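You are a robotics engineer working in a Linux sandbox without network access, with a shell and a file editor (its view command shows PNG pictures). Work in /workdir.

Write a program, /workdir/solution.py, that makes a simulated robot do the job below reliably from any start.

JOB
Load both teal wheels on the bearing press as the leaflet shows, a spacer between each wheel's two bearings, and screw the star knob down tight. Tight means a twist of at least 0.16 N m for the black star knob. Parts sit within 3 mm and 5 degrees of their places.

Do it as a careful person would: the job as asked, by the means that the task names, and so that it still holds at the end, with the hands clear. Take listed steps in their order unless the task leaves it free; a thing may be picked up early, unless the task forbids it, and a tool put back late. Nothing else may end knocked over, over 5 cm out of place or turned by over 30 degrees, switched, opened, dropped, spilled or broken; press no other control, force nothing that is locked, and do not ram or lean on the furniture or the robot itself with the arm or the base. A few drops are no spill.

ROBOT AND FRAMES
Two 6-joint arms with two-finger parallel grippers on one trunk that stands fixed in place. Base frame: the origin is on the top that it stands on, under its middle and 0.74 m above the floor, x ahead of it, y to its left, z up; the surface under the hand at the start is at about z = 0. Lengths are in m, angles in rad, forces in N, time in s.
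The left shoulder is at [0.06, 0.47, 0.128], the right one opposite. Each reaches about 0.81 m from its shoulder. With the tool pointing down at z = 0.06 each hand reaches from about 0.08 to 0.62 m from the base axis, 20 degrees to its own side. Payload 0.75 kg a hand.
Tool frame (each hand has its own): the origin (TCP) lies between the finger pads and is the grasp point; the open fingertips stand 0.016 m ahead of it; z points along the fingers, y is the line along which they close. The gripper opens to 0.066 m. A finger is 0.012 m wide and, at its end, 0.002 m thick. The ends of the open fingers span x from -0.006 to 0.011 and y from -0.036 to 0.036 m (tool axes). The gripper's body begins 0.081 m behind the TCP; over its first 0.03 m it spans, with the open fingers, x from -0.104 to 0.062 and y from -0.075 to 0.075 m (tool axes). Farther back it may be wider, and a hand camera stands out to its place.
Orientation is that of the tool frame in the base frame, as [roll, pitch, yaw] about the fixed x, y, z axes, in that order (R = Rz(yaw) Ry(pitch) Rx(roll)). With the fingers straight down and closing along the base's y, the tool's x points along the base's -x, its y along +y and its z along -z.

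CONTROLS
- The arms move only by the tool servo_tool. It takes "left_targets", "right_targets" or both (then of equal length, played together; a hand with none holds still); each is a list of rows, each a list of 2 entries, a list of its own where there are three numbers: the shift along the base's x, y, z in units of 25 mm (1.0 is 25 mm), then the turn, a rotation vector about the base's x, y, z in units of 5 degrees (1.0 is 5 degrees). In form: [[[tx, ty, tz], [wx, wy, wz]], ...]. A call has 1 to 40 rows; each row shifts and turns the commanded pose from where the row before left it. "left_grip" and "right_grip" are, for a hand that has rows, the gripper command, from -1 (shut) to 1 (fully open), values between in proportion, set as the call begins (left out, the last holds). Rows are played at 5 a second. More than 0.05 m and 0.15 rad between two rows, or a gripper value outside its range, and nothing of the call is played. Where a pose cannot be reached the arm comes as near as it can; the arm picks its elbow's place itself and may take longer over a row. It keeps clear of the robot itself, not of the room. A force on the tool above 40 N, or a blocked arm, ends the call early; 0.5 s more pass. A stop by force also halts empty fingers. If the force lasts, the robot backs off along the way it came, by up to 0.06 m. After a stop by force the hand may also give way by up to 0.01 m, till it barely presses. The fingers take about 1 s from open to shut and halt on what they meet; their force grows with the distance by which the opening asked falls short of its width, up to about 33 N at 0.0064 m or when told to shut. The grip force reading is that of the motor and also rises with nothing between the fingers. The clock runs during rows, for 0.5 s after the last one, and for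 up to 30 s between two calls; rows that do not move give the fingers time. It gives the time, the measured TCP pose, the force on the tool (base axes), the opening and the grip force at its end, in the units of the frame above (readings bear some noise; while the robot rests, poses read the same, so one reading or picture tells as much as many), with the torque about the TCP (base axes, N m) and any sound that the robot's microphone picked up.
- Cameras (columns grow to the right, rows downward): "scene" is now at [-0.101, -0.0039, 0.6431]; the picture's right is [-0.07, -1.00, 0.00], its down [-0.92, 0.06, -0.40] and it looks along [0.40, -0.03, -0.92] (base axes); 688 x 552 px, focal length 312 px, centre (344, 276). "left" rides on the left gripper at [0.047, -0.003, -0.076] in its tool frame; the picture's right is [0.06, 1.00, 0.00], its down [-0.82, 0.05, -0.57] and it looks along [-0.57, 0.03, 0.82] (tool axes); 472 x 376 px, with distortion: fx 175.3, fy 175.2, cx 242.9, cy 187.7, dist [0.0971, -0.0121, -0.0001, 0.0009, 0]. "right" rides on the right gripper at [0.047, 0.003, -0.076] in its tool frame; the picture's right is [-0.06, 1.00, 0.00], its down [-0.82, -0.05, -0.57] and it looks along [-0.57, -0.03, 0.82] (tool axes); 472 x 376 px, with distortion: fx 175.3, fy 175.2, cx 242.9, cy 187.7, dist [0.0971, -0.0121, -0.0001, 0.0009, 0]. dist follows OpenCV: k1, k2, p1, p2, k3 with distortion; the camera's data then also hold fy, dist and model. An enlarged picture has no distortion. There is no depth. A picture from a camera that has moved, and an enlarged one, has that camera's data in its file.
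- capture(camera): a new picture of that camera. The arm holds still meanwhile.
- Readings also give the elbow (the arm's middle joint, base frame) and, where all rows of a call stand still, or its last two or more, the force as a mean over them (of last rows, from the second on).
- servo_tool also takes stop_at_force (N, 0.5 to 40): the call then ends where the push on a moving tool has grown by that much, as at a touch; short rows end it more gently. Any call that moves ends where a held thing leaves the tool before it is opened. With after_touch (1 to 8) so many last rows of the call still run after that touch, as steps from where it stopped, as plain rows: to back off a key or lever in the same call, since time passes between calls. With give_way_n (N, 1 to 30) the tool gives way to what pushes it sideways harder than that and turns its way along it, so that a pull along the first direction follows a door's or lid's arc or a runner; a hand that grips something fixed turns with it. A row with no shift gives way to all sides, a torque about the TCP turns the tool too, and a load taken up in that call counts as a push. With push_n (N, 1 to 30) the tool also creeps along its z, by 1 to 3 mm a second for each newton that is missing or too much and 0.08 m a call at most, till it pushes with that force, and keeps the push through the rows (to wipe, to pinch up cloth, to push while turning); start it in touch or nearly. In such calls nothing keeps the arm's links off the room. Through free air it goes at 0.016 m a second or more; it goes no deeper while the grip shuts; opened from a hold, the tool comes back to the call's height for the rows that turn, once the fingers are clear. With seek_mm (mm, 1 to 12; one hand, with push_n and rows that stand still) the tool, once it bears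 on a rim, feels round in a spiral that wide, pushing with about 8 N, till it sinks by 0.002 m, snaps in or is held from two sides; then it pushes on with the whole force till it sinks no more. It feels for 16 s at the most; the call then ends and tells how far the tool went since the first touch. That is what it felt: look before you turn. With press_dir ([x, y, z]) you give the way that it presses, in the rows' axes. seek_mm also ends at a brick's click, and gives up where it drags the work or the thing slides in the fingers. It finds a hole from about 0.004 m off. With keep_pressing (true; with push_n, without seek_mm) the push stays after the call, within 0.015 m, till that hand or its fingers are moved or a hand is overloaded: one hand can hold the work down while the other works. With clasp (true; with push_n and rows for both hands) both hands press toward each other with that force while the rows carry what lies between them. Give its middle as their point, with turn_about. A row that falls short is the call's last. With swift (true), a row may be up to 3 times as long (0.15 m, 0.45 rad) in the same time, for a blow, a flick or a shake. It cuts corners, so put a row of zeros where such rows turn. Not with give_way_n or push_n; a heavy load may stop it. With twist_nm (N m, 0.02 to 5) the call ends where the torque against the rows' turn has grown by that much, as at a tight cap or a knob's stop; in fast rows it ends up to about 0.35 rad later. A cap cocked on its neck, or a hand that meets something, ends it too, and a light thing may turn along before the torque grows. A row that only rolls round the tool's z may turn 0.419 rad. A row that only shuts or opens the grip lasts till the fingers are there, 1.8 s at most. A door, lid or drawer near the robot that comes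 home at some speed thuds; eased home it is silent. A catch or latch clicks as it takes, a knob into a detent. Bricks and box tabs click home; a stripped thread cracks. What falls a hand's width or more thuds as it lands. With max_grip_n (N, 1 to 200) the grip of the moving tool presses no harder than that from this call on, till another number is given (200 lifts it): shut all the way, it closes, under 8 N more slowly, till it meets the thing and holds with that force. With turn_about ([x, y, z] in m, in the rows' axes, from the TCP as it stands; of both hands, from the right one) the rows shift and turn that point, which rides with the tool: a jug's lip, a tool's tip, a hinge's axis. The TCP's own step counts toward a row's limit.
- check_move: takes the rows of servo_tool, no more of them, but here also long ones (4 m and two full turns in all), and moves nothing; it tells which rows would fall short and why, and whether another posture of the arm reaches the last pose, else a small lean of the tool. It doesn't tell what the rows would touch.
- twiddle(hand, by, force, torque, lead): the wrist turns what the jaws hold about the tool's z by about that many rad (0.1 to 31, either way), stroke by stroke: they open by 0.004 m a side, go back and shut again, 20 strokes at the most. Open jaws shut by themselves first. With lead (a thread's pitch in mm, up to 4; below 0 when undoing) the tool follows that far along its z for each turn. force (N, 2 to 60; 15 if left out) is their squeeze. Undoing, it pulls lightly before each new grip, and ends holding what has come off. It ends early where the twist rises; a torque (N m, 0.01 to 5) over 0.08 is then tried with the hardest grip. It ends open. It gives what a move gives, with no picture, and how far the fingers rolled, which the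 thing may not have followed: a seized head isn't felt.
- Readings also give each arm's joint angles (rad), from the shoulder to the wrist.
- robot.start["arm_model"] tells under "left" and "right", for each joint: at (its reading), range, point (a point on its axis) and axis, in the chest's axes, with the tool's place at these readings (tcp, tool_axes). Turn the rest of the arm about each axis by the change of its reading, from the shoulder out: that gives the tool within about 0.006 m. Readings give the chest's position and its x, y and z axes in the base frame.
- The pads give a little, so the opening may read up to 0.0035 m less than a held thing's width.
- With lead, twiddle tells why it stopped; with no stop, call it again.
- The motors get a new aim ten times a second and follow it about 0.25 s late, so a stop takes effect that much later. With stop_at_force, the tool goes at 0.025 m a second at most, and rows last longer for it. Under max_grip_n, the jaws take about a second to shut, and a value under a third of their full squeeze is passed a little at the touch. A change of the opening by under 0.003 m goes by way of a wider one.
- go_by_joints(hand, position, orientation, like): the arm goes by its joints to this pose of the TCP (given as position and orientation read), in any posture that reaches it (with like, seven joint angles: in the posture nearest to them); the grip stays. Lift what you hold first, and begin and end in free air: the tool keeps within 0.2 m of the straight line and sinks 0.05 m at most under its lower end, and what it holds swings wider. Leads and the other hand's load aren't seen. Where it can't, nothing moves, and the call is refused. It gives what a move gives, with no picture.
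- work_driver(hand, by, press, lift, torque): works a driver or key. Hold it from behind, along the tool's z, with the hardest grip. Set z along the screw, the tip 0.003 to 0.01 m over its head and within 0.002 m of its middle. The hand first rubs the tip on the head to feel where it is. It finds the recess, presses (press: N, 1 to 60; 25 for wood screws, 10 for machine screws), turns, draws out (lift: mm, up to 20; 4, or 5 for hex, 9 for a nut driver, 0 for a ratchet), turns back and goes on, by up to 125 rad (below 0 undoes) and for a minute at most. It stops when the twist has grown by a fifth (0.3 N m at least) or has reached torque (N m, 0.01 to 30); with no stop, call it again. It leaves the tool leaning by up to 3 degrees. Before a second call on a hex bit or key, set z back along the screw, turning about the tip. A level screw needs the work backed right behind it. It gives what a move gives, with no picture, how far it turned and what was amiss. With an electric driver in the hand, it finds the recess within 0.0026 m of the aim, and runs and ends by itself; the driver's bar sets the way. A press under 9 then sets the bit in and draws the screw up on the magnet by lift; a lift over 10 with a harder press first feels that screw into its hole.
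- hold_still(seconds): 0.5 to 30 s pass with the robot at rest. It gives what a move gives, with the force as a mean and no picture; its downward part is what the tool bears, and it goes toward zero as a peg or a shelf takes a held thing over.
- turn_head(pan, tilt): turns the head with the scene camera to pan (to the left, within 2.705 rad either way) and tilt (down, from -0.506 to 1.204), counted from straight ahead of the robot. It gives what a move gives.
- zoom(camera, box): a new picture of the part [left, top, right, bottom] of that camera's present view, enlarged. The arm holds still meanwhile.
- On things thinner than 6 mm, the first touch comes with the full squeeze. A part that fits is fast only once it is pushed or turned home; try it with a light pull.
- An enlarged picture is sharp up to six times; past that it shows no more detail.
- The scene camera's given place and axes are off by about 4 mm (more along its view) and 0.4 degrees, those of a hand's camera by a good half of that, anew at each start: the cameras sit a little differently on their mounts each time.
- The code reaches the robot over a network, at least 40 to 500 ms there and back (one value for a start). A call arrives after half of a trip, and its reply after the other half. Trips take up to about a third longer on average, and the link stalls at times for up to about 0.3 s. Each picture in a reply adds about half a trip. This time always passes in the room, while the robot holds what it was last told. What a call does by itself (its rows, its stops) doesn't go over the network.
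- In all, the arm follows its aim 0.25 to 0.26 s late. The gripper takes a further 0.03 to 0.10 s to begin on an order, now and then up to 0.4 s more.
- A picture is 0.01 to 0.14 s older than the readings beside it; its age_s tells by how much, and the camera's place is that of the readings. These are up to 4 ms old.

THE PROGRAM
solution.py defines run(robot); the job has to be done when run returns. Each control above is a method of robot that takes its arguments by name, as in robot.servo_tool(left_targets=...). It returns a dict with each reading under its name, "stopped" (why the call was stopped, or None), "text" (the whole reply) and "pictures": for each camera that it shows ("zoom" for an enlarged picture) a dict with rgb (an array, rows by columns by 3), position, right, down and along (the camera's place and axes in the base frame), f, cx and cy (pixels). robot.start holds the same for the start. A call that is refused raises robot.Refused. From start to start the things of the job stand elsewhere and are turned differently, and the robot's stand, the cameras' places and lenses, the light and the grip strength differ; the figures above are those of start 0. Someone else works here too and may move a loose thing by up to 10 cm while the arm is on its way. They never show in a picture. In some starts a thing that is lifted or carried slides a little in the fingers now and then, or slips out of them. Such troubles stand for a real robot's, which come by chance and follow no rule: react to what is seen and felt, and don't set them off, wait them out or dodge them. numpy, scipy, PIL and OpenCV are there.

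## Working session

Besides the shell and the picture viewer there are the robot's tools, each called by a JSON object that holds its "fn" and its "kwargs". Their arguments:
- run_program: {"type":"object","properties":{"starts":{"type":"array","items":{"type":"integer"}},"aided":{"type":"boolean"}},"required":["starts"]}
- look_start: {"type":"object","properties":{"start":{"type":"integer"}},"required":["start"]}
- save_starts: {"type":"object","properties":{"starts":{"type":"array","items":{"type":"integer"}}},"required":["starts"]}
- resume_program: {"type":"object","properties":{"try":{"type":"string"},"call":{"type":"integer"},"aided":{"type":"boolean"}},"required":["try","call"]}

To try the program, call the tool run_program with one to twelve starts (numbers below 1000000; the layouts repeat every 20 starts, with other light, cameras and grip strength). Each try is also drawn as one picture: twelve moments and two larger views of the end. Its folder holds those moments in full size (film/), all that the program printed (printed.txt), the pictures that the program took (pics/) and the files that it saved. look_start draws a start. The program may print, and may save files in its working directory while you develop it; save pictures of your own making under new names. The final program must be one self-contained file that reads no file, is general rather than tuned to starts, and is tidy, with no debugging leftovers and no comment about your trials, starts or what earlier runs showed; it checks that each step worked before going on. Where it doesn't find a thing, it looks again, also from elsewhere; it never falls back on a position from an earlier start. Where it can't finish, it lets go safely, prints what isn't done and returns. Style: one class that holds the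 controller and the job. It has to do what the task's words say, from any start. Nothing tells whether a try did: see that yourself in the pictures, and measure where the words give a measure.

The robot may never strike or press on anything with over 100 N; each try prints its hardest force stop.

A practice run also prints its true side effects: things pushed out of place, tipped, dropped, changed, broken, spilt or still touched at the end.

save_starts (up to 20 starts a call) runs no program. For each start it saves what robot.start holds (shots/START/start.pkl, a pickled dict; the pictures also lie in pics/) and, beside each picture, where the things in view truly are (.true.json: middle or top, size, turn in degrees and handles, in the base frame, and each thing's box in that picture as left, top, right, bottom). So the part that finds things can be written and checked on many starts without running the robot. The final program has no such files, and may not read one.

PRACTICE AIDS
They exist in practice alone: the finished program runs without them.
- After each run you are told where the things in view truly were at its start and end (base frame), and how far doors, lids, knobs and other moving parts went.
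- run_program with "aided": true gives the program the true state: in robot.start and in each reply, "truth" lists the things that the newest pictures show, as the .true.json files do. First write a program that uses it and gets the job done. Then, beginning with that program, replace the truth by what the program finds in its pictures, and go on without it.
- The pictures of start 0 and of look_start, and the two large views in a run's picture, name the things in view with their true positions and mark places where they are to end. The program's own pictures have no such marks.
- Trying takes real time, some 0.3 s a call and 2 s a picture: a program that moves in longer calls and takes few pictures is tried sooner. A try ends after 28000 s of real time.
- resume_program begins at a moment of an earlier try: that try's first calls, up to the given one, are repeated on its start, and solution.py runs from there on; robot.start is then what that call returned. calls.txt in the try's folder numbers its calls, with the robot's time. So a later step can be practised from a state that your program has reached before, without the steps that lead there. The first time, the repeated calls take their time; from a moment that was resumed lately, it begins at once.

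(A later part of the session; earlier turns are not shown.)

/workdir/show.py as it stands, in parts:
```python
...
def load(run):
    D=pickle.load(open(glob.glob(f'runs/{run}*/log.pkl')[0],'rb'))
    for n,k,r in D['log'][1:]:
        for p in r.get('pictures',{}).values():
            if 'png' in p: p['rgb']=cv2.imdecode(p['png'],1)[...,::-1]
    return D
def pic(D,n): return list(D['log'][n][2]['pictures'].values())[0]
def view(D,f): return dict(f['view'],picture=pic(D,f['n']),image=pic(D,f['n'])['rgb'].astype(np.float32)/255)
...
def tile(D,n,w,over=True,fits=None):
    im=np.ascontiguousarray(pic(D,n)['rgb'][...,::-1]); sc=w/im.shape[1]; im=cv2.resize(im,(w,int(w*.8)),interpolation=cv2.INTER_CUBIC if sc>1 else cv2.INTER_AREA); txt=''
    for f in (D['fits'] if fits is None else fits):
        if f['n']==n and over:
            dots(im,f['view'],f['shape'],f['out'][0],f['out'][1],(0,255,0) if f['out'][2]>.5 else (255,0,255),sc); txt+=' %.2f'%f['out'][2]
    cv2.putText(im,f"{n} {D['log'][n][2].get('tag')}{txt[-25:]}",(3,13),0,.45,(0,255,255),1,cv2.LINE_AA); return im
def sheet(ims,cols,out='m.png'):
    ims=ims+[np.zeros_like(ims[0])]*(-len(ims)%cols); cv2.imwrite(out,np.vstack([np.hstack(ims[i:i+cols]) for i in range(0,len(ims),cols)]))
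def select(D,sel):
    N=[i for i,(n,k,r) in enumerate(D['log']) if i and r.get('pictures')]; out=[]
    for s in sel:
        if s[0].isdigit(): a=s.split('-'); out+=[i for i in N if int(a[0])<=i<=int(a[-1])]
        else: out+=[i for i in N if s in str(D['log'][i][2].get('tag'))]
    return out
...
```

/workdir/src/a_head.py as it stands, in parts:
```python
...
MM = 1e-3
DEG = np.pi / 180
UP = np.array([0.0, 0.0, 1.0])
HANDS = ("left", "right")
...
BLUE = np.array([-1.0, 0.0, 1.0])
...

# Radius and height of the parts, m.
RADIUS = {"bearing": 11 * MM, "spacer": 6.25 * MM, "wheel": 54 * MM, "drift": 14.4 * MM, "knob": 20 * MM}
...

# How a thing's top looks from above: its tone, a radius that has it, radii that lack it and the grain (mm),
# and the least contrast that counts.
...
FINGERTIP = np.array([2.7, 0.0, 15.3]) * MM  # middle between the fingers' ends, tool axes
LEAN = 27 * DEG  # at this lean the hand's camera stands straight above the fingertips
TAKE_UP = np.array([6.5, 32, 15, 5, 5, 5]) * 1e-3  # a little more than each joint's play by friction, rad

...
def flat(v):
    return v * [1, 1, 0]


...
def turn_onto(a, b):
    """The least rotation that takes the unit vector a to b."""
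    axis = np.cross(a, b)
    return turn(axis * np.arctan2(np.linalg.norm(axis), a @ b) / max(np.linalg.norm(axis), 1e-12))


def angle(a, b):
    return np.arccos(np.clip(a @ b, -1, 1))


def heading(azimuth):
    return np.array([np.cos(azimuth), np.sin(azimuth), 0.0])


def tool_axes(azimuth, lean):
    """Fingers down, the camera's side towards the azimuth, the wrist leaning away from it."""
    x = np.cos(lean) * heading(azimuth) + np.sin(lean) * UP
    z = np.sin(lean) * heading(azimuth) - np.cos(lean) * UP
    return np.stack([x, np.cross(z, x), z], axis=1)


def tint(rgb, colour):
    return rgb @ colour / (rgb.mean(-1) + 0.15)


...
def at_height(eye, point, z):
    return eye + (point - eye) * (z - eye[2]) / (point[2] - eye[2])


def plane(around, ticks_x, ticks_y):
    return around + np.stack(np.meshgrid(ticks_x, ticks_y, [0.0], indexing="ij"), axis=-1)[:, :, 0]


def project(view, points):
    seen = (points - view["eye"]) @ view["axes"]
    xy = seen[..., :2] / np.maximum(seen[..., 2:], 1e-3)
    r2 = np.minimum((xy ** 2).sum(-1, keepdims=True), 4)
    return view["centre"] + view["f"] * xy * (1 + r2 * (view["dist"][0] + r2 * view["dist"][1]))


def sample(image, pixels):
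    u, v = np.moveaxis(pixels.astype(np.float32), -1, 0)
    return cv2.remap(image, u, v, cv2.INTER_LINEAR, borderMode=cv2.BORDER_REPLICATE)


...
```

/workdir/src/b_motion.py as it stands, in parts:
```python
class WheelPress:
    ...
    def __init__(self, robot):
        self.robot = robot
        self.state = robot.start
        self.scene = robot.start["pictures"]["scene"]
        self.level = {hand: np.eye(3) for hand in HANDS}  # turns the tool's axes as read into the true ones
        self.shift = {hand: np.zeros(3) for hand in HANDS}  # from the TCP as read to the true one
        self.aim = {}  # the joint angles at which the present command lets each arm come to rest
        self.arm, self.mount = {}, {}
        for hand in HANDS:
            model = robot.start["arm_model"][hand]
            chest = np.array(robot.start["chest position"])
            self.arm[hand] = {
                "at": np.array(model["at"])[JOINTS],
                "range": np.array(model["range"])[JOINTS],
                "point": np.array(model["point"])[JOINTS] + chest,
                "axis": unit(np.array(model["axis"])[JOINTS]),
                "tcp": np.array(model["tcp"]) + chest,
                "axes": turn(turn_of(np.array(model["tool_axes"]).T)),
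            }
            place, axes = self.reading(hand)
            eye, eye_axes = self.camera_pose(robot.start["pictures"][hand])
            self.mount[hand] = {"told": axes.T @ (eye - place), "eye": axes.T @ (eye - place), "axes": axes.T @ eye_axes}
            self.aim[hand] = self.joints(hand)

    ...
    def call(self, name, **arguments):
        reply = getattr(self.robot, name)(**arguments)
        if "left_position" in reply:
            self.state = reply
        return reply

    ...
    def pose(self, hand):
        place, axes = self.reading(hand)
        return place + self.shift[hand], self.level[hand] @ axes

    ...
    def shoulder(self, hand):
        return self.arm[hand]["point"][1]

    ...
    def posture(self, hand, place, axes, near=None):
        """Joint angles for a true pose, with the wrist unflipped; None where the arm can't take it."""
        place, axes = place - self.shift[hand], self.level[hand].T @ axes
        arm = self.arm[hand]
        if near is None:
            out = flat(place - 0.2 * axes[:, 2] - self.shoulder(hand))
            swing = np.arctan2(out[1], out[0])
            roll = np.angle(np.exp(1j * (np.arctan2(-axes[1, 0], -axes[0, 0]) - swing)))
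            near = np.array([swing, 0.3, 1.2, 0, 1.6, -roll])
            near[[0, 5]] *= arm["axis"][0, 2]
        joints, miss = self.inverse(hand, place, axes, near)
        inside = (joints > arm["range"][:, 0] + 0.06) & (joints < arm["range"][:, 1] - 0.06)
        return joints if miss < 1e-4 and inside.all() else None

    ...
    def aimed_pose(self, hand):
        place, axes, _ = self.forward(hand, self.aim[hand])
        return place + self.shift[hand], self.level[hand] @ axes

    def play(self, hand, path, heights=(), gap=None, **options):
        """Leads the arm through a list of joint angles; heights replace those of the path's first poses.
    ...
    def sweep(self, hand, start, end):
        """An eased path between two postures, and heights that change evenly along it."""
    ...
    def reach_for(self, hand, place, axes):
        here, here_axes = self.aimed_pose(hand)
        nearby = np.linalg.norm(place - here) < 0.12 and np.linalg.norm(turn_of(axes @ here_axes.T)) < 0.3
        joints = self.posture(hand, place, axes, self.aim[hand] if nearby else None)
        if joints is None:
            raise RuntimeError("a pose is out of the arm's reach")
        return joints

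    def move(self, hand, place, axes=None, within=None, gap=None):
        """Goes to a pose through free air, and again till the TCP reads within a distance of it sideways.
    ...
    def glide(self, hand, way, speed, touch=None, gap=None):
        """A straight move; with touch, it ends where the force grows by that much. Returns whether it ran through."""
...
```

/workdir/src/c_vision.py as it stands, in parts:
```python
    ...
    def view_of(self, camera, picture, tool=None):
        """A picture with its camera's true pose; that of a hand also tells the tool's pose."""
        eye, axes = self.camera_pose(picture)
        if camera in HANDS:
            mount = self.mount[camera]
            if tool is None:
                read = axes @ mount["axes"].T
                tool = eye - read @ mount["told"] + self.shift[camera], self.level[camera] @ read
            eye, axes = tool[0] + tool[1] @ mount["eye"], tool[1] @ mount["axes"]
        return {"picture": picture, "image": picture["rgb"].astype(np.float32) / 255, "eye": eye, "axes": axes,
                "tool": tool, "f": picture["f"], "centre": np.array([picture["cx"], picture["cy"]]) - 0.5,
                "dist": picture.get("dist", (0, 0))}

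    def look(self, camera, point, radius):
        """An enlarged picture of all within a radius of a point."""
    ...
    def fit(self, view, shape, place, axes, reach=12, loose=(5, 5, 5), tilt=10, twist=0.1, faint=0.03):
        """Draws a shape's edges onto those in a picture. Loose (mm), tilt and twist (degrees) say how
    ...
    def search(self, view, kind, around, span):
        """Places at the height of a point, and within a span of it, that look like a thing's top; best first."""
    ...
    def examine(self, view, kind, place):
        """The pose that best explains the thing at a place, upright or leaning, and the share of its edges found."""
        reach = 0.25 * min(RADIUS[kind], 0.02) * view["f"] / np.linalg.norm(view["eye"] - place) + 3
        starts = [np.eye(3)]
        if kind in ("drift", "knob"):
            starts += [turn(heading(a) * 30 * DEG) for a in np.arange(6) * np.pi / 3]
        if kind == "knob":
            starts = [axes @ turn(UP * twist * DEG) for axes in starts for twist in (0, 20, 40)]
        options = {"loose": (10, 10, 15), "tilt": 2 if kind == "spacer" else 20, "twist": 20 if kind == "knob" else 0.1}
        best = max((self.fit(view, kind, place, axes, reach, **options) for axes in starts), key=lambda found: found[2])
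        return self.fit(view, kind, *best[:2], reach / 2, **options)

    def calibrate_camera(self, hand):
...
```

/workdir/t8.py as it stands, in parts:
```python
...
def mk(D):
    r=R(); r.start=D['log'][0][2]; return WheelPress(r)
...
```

View /workdir/m.png

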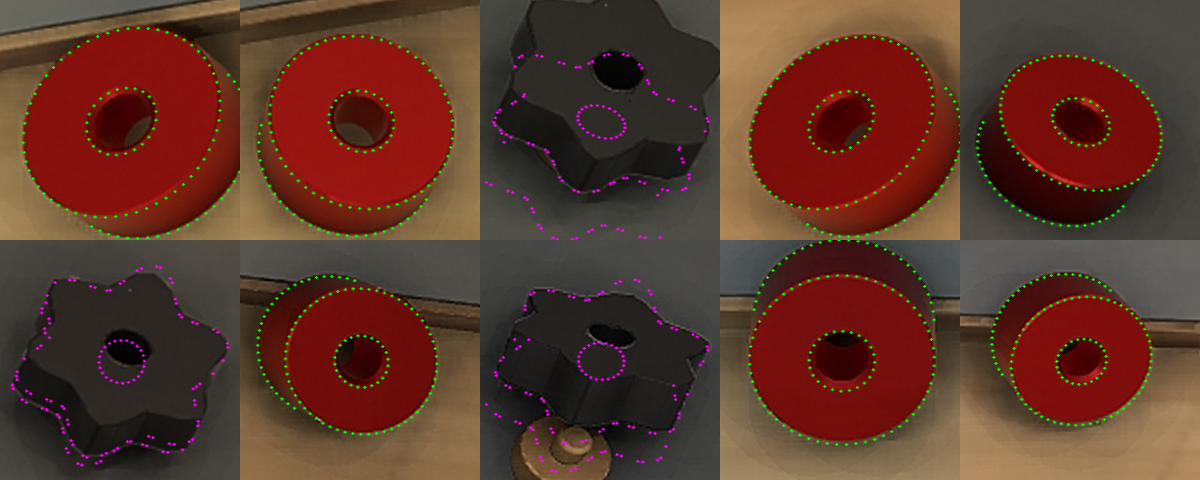

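```bash
cd /workdir && ls runs; sed -n 1,40p dev/fit0.py; python3 - <<'EOF'
import pickle,glob
for f in sorted(glob.glob('runs/0*/log.pkl'))[:10]:
    D=pickle.load(open(f,'rb')); L=D['log'] if isinstance(D,dict) else D
    print(f,[(i,r.get('tag')) for i,(n,k,r) in enumerate(L) if r.get('pictures') and 'knob' in str(r.get('tag'))])
EOF
```

```text
001_start0
003_start0
004_start0
005_start0
006_start0
006_start20
006_start40
007_start0
008_start0
008_start20
009_start0
009_start20
010_start0
010_start20
011_start0
012_start0
013_start0
014_start0
015_start101
015_start102
015_start103
015_start104
015_start105
015_start106
015_start107
015_start108
015_start109
015_start110
import numpy as np, cv2, pickle
from scipy.spatial.transform import Rotation
from scipy import ndimage as ndi
np.set_printoptions(precision=3, suppress=True, linewidth=200)
MM=1e-3; UP=np.array([0,0,1.])
def spin(v): return Rotation.from_rotvec(v).as_matrix()
def unit(v): return v/np.linalg.norm(v,axis=-1,keepdims=True)
def make_view(pic):
    rot=Rotation.from_matrix(np.array([pic['right'],pic['down'],pic['along']]).T).as_matrix()
    return dict(img=pic['rgb'].astype(np.float32)/255,eye=np.array(pic['position'],float),rot=rot,f=pic['f'],c=np.array([pic['cx'],pic['cy']])-.5,k=np.array(pic.get('dist',np.zeros(5))))
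def project(v,X):
    c=(X-v['eye'])@v['rot']; xy=c[...,:2]/np.maximum(c[...,2:],1e-3); r2=np.minimum((xy**2).sum(-1,keepdims=True),4)
    return v['c']+v['f']*xy*(1+r2*(v['k'][0]+r2*v['k'][1]))
def sample(img,uv):
    uv=uv.astype(np.float32)
    return cv2.remap(img,uv[...,0],uv[...,1],cv2.INTER_LINEAR,borderMode=cv2.BORDER_REPLICATE)
def ring(r,z,w,n=72,a0=0,a1=2*np.pi):
    a=a0+(np.arange(n)+.5)*(a1-a0)/n; o=np.stack([np.cos(a),np.sin(a),0*a],1)
    return np.hstack([(o*r+[0,0,z])*MM,np.cross(UP,o),np.tile(w,(n,1))])
def measure(v,E,c,A,reach):
    X=c+E[:,:3]@A.T; uv=project(v,X)
    Jp=np.stack([(project(v,X+1e-5*e)-uv)/1e-5 for e in np.eye(3)],-1)
    t=unit(np.einsum('nij,nj->ni',Jp,E[:,3:6]@A.T)); n=np.stack([-t[:,1],t[:,0]],1)
    s=np.arange(-reach-1,reach+1.01,.5); P=uv[:,None]+s[None,:,None]*n[:,None]
    prof=sum(sample(v['img'],P+k*t[:,None]) for k in(-1.5,0,1.5))/3
    prof=np.einsum('nsc,nc->ns',prof,E[:,6:9])
    g=ndi.gaussian_filter1d(prof,1.6,axis=1,order=1,mode='nearest')*-2
    i=(g*(1-.3*(s/reach)**2))[:,2:-2].argmax(1)+2; k=np.arange(len(E))
    for _ in range(2): i=np.clip(i+(g[k,i+1]>g[k,i])*1-(g[k,i-1]>g[k,i])*1,2,len(s)-3)
    a,b,d=g[k,i-1],g[k,i],g[k,i+1]
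    off=s[i]+.5*np.clip(.5*(a-d)/np.minimum(a-2*b+d,-1e-9),-1,1)
    H,W=v['img'].shape[:2]; ok=(uv>2).all(1)&(uv<[W-3,H-3]).all(1)&(b>=a)&(b>=d)
    G=np.einsum('ni,nij->nj',n,Jp)
    return off,b*ok,G,X,uv,n
def draw(v,items,scale=2):
    im=cv2.resize((v['img'][...,::-1]*255).astype(np.uint8),None,fx=scale,fy=scale,interpolation=cv2.INTER_CUBIC)
    for uv,col in items:
        for p in uv: cv2.circle(im,tuple(np.round(((p+.5)*scale-.5)*16).astype(int)),16,col,-1,cv2.LINE_AA,4)
    return im
def joint_fit(views,poses,rings,freeP,reaches=(14,8,5,3,3,2,2)):
runs/003_start0/log.pkl []
runs/004_start0/log.pkl []
runs/005_start0/log.pkl []
runs/006_start0/log.pkl []
runs/006_start20/log.pkl []
runs/006_start40/log.pkl []
runs/007_start0/log.pkl []
runs/008_start0/log.pkl []
runs/008_start20/log.pkl []
runs/009_start0/log.pkl []
```

```bash
cd /workdir && cat > t11.py <<'EOF'
exec(open('t8.py').read().split("if __name__=='__main__':\n  import")[0])
ims=[]
for st in range(101,111):
    D=load('015_start%d'%st); g=mk(D); kind='knob'
    t=[t for t in D['log'][0][2]['truth'] if kind in t['name']][0]; n=select(D,[kind])[0]
    v=g.view_of('scene',pic(D,n)); c=g.search(v,kind,np.r_[t['centre'][:2],.034],.03)[0][0]
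    tk=np.arange(-16,17)*MM; G=plane(c,tk,tk); d=cv2.GaussianBlur(sample(v['image'],project(v,G)).max(-1),(0,0),1.5)
    c=G[np.unravel_index(d.argmin(),d.shape)]
    p,A,sh=g.examine(v,kind,c); print('   ',kind,'%.2f tilt %.0f dir %.0f true %d  z %.0f'%(sh,angle(A[:,2],UP)/DEG,np.arctan2(A[1,2],A[0,2])/DEG,t['tilt'],p[2]*1000),t['size'])
    if st<109:
        D['log'][n][2]['pictures']['zoom']['rgb']=np.clip(pic(D,n)['rgb']*2.2,0,255).astype(np.uint8)
        im=tile(D,n,1720,True,[dict(n=n,view=v,shape=kind,out=(p,A,sh))]); u=(project(v,p)*2.5).astype(int); ims.append(im[u[1]-160:u[1]+200,u[0]-180:u[0]+180])
sheet(ims,4)
EOF
python3 t11.py
```

```text
    knob 0.64 tilt 2 dir 163 true 0  z 28 [0.037, 0.035, 0.016]
    knob 0.63 tilt 2 dir -174 true 0  z 26 [0.037, 0.035, 0.016]
    knob 0.64 tilt 3 dir 174 true 0  z 25 [0.037, 0.035, 0.016]
    knob 0.62 tilt 26 dir -12 true 25  z 25 [0.037, 0.035, 0.016]
    knob 0.59 tilt 3 dir 171 true 0  z 23 [0.037, 0.035, 0.016]
    knob 0.63 tilt 3 dir 179 true 0  z 30 [0.037, 0.035, 0.016]
    knob 0.66 tilt 2 dir 168 true 0  z 21 [0.037, 0.035, 0.016]
    knob 0.59 tilt 2 dir 156 true 0  z 22 [0.037, 0.035, 0.016]
    knob 0.67 tilt 1 dir 166 true 0  z 20 [0.037, 0.035, 0.016]
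    knob 0.67 tilt 3 dir 172 true 0  z 25 [0.037, 0.035, 0.016]
```

View /workdir/m.png

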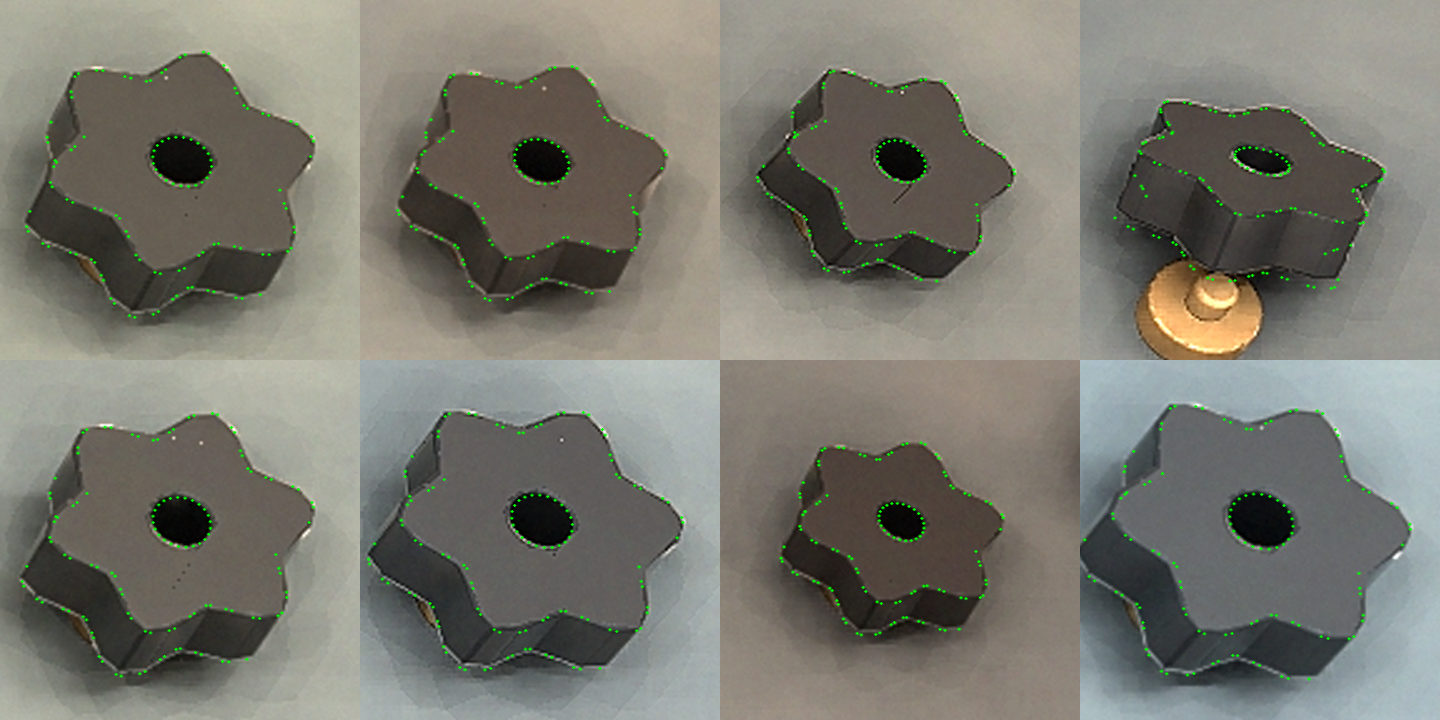

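```bash
cd /workdir && python3 - <<'EOF'
a=open('src/a_head.py').read()
old=a[a.index('# Radius and height of the parts'):a.index("# How a thing's top looks")]
new='''# The leaflet's order, and how high each part's top lies over the press's collar when it is home.
ORDER = ("bearing", "spacer", "wheel", "bearing", "drift") * 2 + ("knob",)
HOME = np.array([7, 17, 24, 24, 38, 45, 55, 62, 62, 76, 92]) * MM
ROD = 86.5 * MM  # from the collar to the rod's tip
BOARD = np.array([320, 880, 12]) * MM
COLLAR = BOARD[2] + 30.5 * MM


def sizes(**millimetres):
    return {kind: size * MM for kind, size in millimetres.items()}


RADIUS = sizes(wheel=54, drift=14.4, bearing=11, spacer=6.25, knob=20, peg=11)
HEIGHT = sizes(wheel=24, drift=14, bearing=7, spacer=10, knob=16)
BORE = sizes(wheel=8, drift=4.4, bearing=4.05, spacer=4.1)
LYING = sizes(wheel=52, drift=22, bearing=29, spacer=32, knob=32, peg=24)  # about how high the tops lie in the kit
WIDTH = sizes(wheel=32, drift=28.8, bearing=22, spacer=12.5, knob=35)  # between the fingers
DEPTH = sizes(wheel=9, drift=9, bearing=6, spacer=7, knob=10)  # of the fingertips under the top

'''
a=a.replace(old,new)
a=a.replace('''TAKE_UP =''','''TRAVEL = 0.19  # with the TCP this high, the hand and what it holds pass over everything
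TAKE_UP =''')
a=a.rstrip('\n')+'''


def prism(place, top, radius=0.0, half=(0, 0), yaw=0.0):
    """An upright obstacle: a box with these half sides, widened by a radius."""
    return [place[0], place[1], top, radius, half[0], half[1], yaw]


def gripper_points(gap):
    """Points on the gripper in its own axes, each with the room it should be given."""
    points = [[2.7 + side * (6 + 0.33 * s), sign * (gap / 2 / MM + 2 + 0.42 * s), 16 - s, 3]
              for s in (0, 4, 8, 14, 22, 32, 44) for side in (-1, 0, 1) for sign in (-1, 1)]
    points += [[x, y, -70, 14] for x in np.linspace(-45, 62, 5) for y in np.linspace(-82, 82, 8)]
    points += [[x, y, z, 14] for x in np.linspace(-135, -60, 4) for y in (-25, 0, 25) for z in (-95, -130, -165)]
    points += [[0, 0, z, 55] for z in (-140, -180, -220)]
    return np.array(points) * MM


'''
open('src/a_head.py','w').write(a)

b=open('src/b_motion.py').read()
b=b.replace('''        self.shift = {hand: np.zeros(3) for hand in HANDS}  # from the TCP as read to the true one
''','''        self.kit_level = {}  # the level that holds over the kit
        self.rod = {}  # the rod's tip as each hand sees it, and the level that holds there
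        self.things = []  # what lies about: kind, place and axes
        self.press, self.board = None, None
        self.loaded = 0  # how many parts are on the rod
''')
b=b.replace('return place + self.shift[hand], self.level','return place, self.level')
b=b.replace('place, axes = place - self.shift[hand], self.level[hand].T @ axes','axes = self.level[hand].T @ axes')
b=b.rstrip('\n')+'''

    def rise(self, hand):
        climb = TRAVEL - self.pose(hand)[0][2]
        if climb > 0.03 and not self.glide(hand, UP * (climb + 0.01), 0.1):
            raise RuntimeError("the hand was stopped as it rose")

    def travel(self, hand, place, axes, within=None, gap=None):
        """Goes to a pose by way of the free air over the bench; wide turns are made clear of pole and leaflet."""
        self.rise(hand)
        here, here_axes = self.aimed_pose(hand)
        above = np.r_[place[:2], max(place[2], TRAVEL)]
        if abs(self.reach_for(hand, above, axes) - self.aim[hand])[5] > 1.2:
            middle = np.array([0.25, 0.5 * self.shoulder(hand)[1], TRAVEL + 0.03])
            for facing, kept in ((here_axes, True), (axes, False)):
                azimuth = np.arctan2(-facing[0, 1], facing[1, 1]) + np.pi
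                out = middle - self.shoulder(hand)
                least = np.arctan2(out[1], out[0])
                azimuth = least + np.clip((azimuth - least) % (2 * np.pi), 0.4, 2 * np.pi - 0.4)
                self.move(hand, middle, tool_axes(azimuth, 0.5 * LEAN))
        self.move(hand, above, axes, gap=gap)
        if within:
            self.move(hand, place, axes, within)

    def park(self, hand):
        side = np.sign(self.shoulder(hand)[1])
        place = np.array([0.33, 0.44 * side, 0.24])
        if np.linalg.norm(self.pose(hand)[0] - place) > 0.04:
            self.travel(hand, place, tool_axes(0.6 * side, LEAN))

'''
open('src/b_motion.py','w').write(b)
c=open('src/c_vision.py').read()
c=c.replace('eye - read @ mount["told"] + self.shift[camera], self','eye - read @ mount["told"], self')
c=c.replace('''        starts = [np.eye(3)]
''','''        starts, places = [np.eye(3)], [place]
''').replace('''for twist in (0, 20, 40)]
''','''for twist in (0, 20, 40)]
            grid = plane(place, *[np.arange(-16, 17) * MM] * 2)
            light = cv2.GaussianBlur(sample(view["image"], project(view, grid)).max(-1), (0, 0), 1.5)
            places.append(grid[np.unravel_index(light.argmin(), light.shape)])  # its hole is the darkest spot
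''').replace('''        best = max((self.fit(view, kind, place, axes, reach, **options) for axes in starts), key=lambda found: found[2])
''','''        best = max((self.fit(view, kind, place, axes, reach, **options) for place in places for axes in starts),
                   key=lambda found: found[2])
''')
open('src/c_vision.py','w').write(c)
EOF
python3 - <<'EOF'
exec(open('/workdir/src/a_head.py').read())
for az in (0,1,-2): 
    f=tool_axes(az,LEAN); print(az,f[:,1],np.arctan2(-f[0,1],f[1,1])+np.pi)
EOF
```

```text
0 [ 0. -1.  0.] 0.0
1 [ 0.84147098 -0.54030231  0.        ] 1.0
-2 [-0.90929743  0.41614684  0.        ] 4.283185307179586
```

```bash
cd /workdir && python3 - <<'EOF'
b=open('src/b_motion.py').read()
old=b[b.index('        here, here_axes = self.aimed_pose(hand)\n        above'):b.index('        self.move(hand, above, axes, gap=gap)')]
new='''        above = np.r_[place[:2], max(place[2], TRAVEL)]
        rolls = self.aim[hand][5], self.reach_for(hand, above, axes)[5]
        if np.ptp(rolls) > 1.2:
            middle = np.array([0.25, 0.5 * self.shoulder(hand)[1], TRAVEL + 0.04])
            joints = self.reach_for(hand, middle, tool_axes(np.pi, 0))
            for roll in rolls:
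                if not self.play(hand, *self.sweep(hand, self.aim[hand], np.r_[joints[:5], roll])):
                    raise RuntimeError("the arm was stopped on its way")
'''
b=b.replace(old,new)
open('src/b_motion.py','w').write(b)
EOF
cat > src/d_survey.py <<'EOF'

    # ---------------------------------------------------------------- the bench

    def survey(self):
        """Parks the hands and maps board, press and loose things with the scene camera."""
        for hand in HANDS:
            self.park(hand)
        self.scene = self.call("capture", camera="scene")["pictures"]["scene"]
        whole = self.view_of("scene", self.scene)
        self.map_bench(whole)
        hits = []
        for x in (0.15, 0.38):
            for y in (-0.33, 0, 0.33):
                view = self.look("scene", np.array([x, y, 0.02]), 0.16)
                for rank, kind in enumerate(LYING):
                    hits += [(rank, -score, kind, place, view)
                             for place, score in self.search(view, kind, np.array([x, y, LYING[kind]]), (0.12, 0.17))]
        self.things = []
        rod = self.press["place"] + np.outer(np.linspace(0, ROD, 12), UP)
        rod = np.array([at_height(whole["eye"], point, 0.03) for point in rod])
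        for _, _, kind, place, view in sorted(hits, key=lambda hit: hit[:2]):
            stack = 0.065 if self.loaded > 2 else 0.02
            if (np.linalg.norm(flat(rod - place), axis=1).min() < stack or abs(place[1]) > 0.485
                    or place[0] > self.board[0] + BOARD[0] / 2 + 0.005
                    or any(np.linalg.norm(flat(place - other["place"])) < RADIUS[other["kind"]] + 0.008
                           for other in self.things)):
                continue
            axes = np.eye(3)
            if kind in ("drift", "knob"):
                found, axes, share = self.examine(view, kind, place)
                if share < 0.45:
                    continue
                place = at_height(view["eye"], found, place[2])
            self.things.append({"kind": kind, "place": place, "axes": axes})

    def map_bench(self, view):
        """Finds the grey board on the wooden table, and the press's blue foot."""
        xs, ys = np.arange(0.05, 0.5, 0.002), np.arange(-0.55, 0.55, 0.002)
        grid = plane(np.zeros(3), xs, ys)
        grey = tint(sample(view["image"], project(view, grid + BOARD[2] * UP)), -BLUE) < 0.3
        near = np.argmax(grey[:, abs(ys) < 0.3].mean(1) > 0.5)
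        across = ys[grey[near + 5:near + 120].mean(0) > 0.75]
        self.board = np.array([xs[near] + BOARD[0] / 2, np.median(across), BOARD[2]])
        blue = tint(sample(view["image"], project(view, grid + 0.028 * UP)), BLUE) > 0.25
        blue = ndimage.binary_opening(blue & (grid[..., 0] < xs[near] + BOARD[0]), iterations=2)
        labels, count = ndimage.label(ndimage.binary_dilation(blue, iterations=5))
        if not count:
            raise RuntimeError("the press isn't to be seen")
        foot = blue & (labels == 1 + np.bincount(labels[blue])[1:].argmax())
        middle, sides, yaw = cv2.minAreaRect(grid[foot][:, :2].astype(np.float32))
        self.press = {"place": np.r_[middle, COLLAR], "half": np.array(sides) / 2, "yaw": yaw * DEG}

    def obstacles(self, target=None, offset=np.zeros(3)):
        """All that stands on the bench but the target, moved by the offset of a hand's view from the map."""
        press, board = self.press, self.board
        stack = COLLAR + HOME[self.loaded - 1] if self.loaded else 0
        prisms = [prism(board, BOARD[2], half=BOARD[:2] / 2),
                  prism(board + [BOARD[0] / 2 + 0.11, 0, 0], 0.27, half=(0.1, 0.22)),
                  prism(press["place"], 0.032, half=press["half"], yaw=press["yaw"]),
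                  prism(press["place"], COLLAR + ROD, 0.006),
                  prism(press["place"], stack, RADIUS["wheel" if self.loaded > 2 else "bearing"])]
        prisms += [prism(thing["place"], thing["place"][2] + 0.004, RADIUS[thing["kind"]])
                   for thing in self.things if thing is not target]
        prisms = np.array(prisms)
        prisms[:, :2] += offset[:2]
        fixed = [prism((0, 0), 0, 2.0), prism((-0.02, 0), 0.7, 0.05)]
        for side in (-1, 1):
            fixed += [prism((0.06, 0.47 * side), 0.03, 0.11), prism((0.06, 0.47 * side), 0.2, 0.07),
                      prism((0.4, 0.6 * side), 0.11, half=(0.25, 0.11))]
        return np.vstack([prisms, fixed])

    @staticmethod
    def crowding(points, room, prisms):
        """How far points, each with the room it should have, reach into the obstacles; summed over those."""
        x, y, top, radius, half_x, half_y, yaw = prisms.T[:, :, None]
        dx, dy = points[:, 0] - x, points[:, 1] - y
        u, v = abs(dx * np.cos(yaw) + dy * np.sin(yaw)) - half_x, abs(dy * np.cos(yaw) - dx * np.sin(yaw)) - half_y
        beside = np.hypot(np.maximum(u, 0), np.maximum(v, 0)) + np.minimum(np.maximum(u, v), 0) - radius
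        return np.maximum(room - np.maximum(beside, points[:, 2] - top), 0).max(1).sum()

    def outward(self, hand, place):
        """The azimuth for the camera that suits the wrist best at a place."""
        out = place - self.shoulder(hand)
        return np.arctan2(out[1], out[0]) + 0.5 * np.sign(self.shoulder(hand)[1])

    @staticmethod
    def grasp_point(kind, lean):
        """Where the middle of a part's top is to lie, in the tool's axes."""
        return FINGERTIP + DEPTH[kind] * tool_axes(0, lean).T @ UP

    def plan_grasp(self, hand, thing, lean, prisms, near=None):
        """The grasp with the most room and the least turning: (cost, azimuth, tool axes), or None."""
        kind, place, axes = thing["kind"], thing["place"], thing["axes"]
        tilt = turn_onto(UP, axes[:, 2])
        near = self.outward(hand, place) if near is None else near
        own = tilt.T @ axes[:, 0]
        start, count = {"wheel": (np.arctan2(own[1], own[0]) + np.pi / 4, 4),
                        "knob": (np.arctan2(own[1], own[0]), 6)}.get(kind, (near, 24))
        body = gripper_points(WIDTH[kind] + 0.012)
        grasps = []
        for azimuth in start + np.arange(count) * 2 * np.pi / count:
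            tool = tilt @ tool_axes(azimuth, lean)
            tcp = place - tool @ self.grasp_point(kind, lean)
            cost = (self.crowding(tcp + body[:, :3] @ tool.T, body[:, 3], prisms) / MM + 6 * abs(tool[2, 1])
                    + angle(heading(azimuth), heading(near)) + 10 * max(angle(tool[:, 2], -UP) - LEAN, 0))
            grasps.append((cost, azimuth, tool, tcp))
        for cost, azimuth, tool, tcp in sorted(grasps, key=lambda grasp: grasp[0]):
            joints = self.posture(hand, tcp, tool)
            if (joints is not None and abs(joints[5]) < 2.9
                    and self.posture(hand, np.r_[tcp[:2], TRAVEL + 0.015], tool, joints) is not None):
                return cost + 10 * np.linalg.norm(flat(place - self.shoulder(hand))), azimuth, tool
        return None
EOF
cat > t12.py <<'EOF'
exec(open('t8.py').read().split("if __name__=='__main__':\n  import")[0])
import time
np.set_printoptions(precision=3)
for st in range(101,111):
    D=load('015_start%d'%st); g=mk(D); print(st)
    Q=[D['log'][n][2] for n in select(D,['wide','tiles'])]
    g.park=lambda h:None; g.call=lambda *a,**k:Q.pop(0); t0=time.time()
    g.survey(); T=D['log'][0][2]['truth']
    tb=[t for t in T if 'board' in t['name']][0]; tp=[t for t in T if t['name']=='bearing press'][0]
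    print('  board',(g.board-tb['centre'])[:2]*1000,'press',(g.press['place']-tp['centre'])[:2]*1000,g.press['half']*2000,'%.1fs'%(time.time()-t0),' '.join('%s %d'%(k,sum(t['kind']==k for t in g.things)) for k in LYING))
    for t in g.things:
        if t['kind'] in('drift','knob','wheel'):
            lean=0 if t['kind']=='knob' else LEAN
            P=[g.plan_grasp(h,t,lean,g.obstacles(t)) for h in HANDS]
            print('    ',t['kind'],t['place'][:2],'tilt %.0f'%(angle(t['axes'][:,2],UP)/DEG),['%.1f az %.0f'%(p[0],np.angle(np.exp(1j*(p[1]-g.outward(h,t['place']))))/DEG) if p else None for p,h in zip(P,HANDS)])
EOF
python3 t12.py
```

```text
101
  board [-1. -2.] press [-4.786 -4.113] [113.384 149.718] 5.8s wheel 2 drift 2 bearing 4 spacer 2 knob 1 peg 2
     wheel [ 0.328 -0.234] tilt 0 [None, '4.6 az -58']
     wheel [0.328 0.188] tilt 0 ['5.0 az 63', None]
     drift [ 0.124 -0.178] tilt 24 ['22.2 az -75', '4.9 az 105']
     drift [0.13  0.228] tilt 3 ['3.0 az 0', None]
     knob [ 0.28  -0.347] tilt 1 [None, '3.1 az -30']
102
  board [7. 3.] press [1.327 4.088] [151.08  110.817] 10.7s wheel 2 drift 2 bearing 4 spacer 2 knob 1 peg 2
     wheel [0.386 0.244] tilt 0 ['4.6 az -39', None]
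     wheel [ 0.382 -0.176] tilt 0 [None, '5.4 az -59']
     drift [ 0.281 -0.359] tilt 3 [None, '9.2 az -30']
     drift [0.161 0.269] tilt 5 ['3.1 az 0', None]
     knob [ 0.334 -0.286] tilt 2 [None, '4.1 az -35']
103
  board [ 3. -4.] press [-1. -2.] [148. 112.] 8.0s wheel 2 drift 2 bearing 4 spacer 2 knob 1 peg 2
     wheel [ 0.332 -0.232] tilt 0 [None, '4.6 az -58']
     wheel [0.33  0.188] tilt 0 ['5.0 az 63', None]
     drift [0.134 0.228] tilt 3 ['2.9 az 0', None]
     drift [ 0.136 -0.306] tilt 29 [None, '4.4 az 135']
     knob [ 0.284 -0.344] tilt 2 [None, '3.2 az -30']
104
  board [  1. -13.] press [ -6. -11.] [146. 110.] 11.8s wheel 2 drift 2 bearing 4 spacer 2 knob 2 peg 3
     wheel [ 0.326 -0.236] tilt 0 [None, '4.5 az -58']
     wheel [0.326 0.174] tilt 0 ['5.1 az 64', None]
     drift [0.342 0.284] tilt 2 ['9.8 az 0', None]
     drift [ 0.118 -0.331] tilt 3 [None, '4.0 az -105']
     knob [ 0.295 -0.354] tilt 26 [None, '4.2 az -32']
     knob [ 0.463 -0.156] tilt 45 [None, None]
105
  board [ 5. -1.] press [-0. -2.] [148. 114.] 5.7s wheel 2 drift 2 bearing 4 spacer 2 knob 1 peg 2
     wheel [ 0.332 -0.232] tilt 0 [None, '4.6 az -58']
     wheel [0.334 0.19 ] tilt 0 ['5.0 az 62', None]
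     drift [ 0.203 -0.417] tilt 3 [None, '15.9 az -90']
     drift [ 0.108 -0.004] tilt 19 ['6.7 az -105', '7.7 az 150']
     knob [ 0.286 -0.344] tilt 3 [None, '3.3 az -30']
106
  board [ 3. 21.] press [1. 9.] [150. 116.] 7.4s wheel 2 drift 2 bearing 4 spacer 2 knob 1 peg 2
     wheel [0.324 0.206] tilt 0 ['4.8 az 61', None]
     wheel [ 0.316 -0.22 ] tilt 0 [None, '4.6 az -61']
     drift [0.288 0.376] tilt 3 ['9.1 az 30', None]
     drift [0.127 0.009] tilt 45 ['9.8 az -90', '10.6 az 165']
     knob [ 0.266 -0.331] tilt 1 [None, '3.1 az -36']
107
  board [ 0. 12.] press [-5. 10.] [107.331 149.369] 3.8s wheel 2 drift 2 bearing 4 spacer 2 knob 1 peg 2
     wheel [ 0.362 -0.228] tilt 0 [None, '4.5 az 35']
     wheel [0.366 0.188] tilt 0 ['5.2 az 59', None]
     drift [0.197 0.156] tilt 1 ['8.6 az 0', '12.0 az 15']
     drift [ 0.336 -0.408] tilt 3 [None, '11.6 az -120']
     knob [ 0.315 -0.339] tilt 1 [None, '3.4 az -28']
108
  board [-96. -54.] press [-7. -7.] [114. 150.] 4.9s wheel 2 drift 2 bearing 4 spacer 2 knob 1 peg 2
     wheel [ 0.318 -0.204] tilt 0 [None, '24.8 az -62']
     wheel [0.32  0.212] tilt 0 ['24.6 az -119', None]
     drift [0.217 0.358] tilt 3 ['9.2 az 45', None]
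     drift [ 0.183 -0.357] tilt 3 [None, '9.1 az -75']
     knob [ 0.272 -0.316] tilt 2 [None, '3.3 az -37']
109
  board [-5.  0.] press [-9.433  0.883] [112.696 149.072] 6.6s wheel 2 drift 2 bearing 4 spacer 2 knob 1 peg 2
     wheel [ 0.366 -0.204] tilt 0 [None, '5.1 az -57']
     wheel [0.358 0.21 ] tilt 0 ['5.0 az 57', None]
     drift [0.4   0.088] tilt 2 ['15.9 az 30', '26.7 az 15']
     drift [ 0.178 -0.24 ] tilt 44 [None, '6.0 az 150']
     knob [ 0.322 -0.317] tilt 2 [None, '3.6 az -30']
110
  board [ 1. -7.] press [-4.016 -5.052] [112.328 147.702] 6.3s wheel 2 drift 2 bearing 4 spacer 2 knob 1 peg 2
     wheel [0.378 0.234] tilt 0 ['4.6 az -37', None]
     wheel [ 0.38  -0.186] tilt 0 [None, '5.3 az -58']
     drift [ 0.157 -0.059] tilt 3 ['6.3 az -15', '4.8 az 0']
     drift [0.16  0.238] tilt 4 ['3.3 az 0', None]
     knob [ 0.334 -0.297] tilt 3 [None, '3.9 az -33']
```

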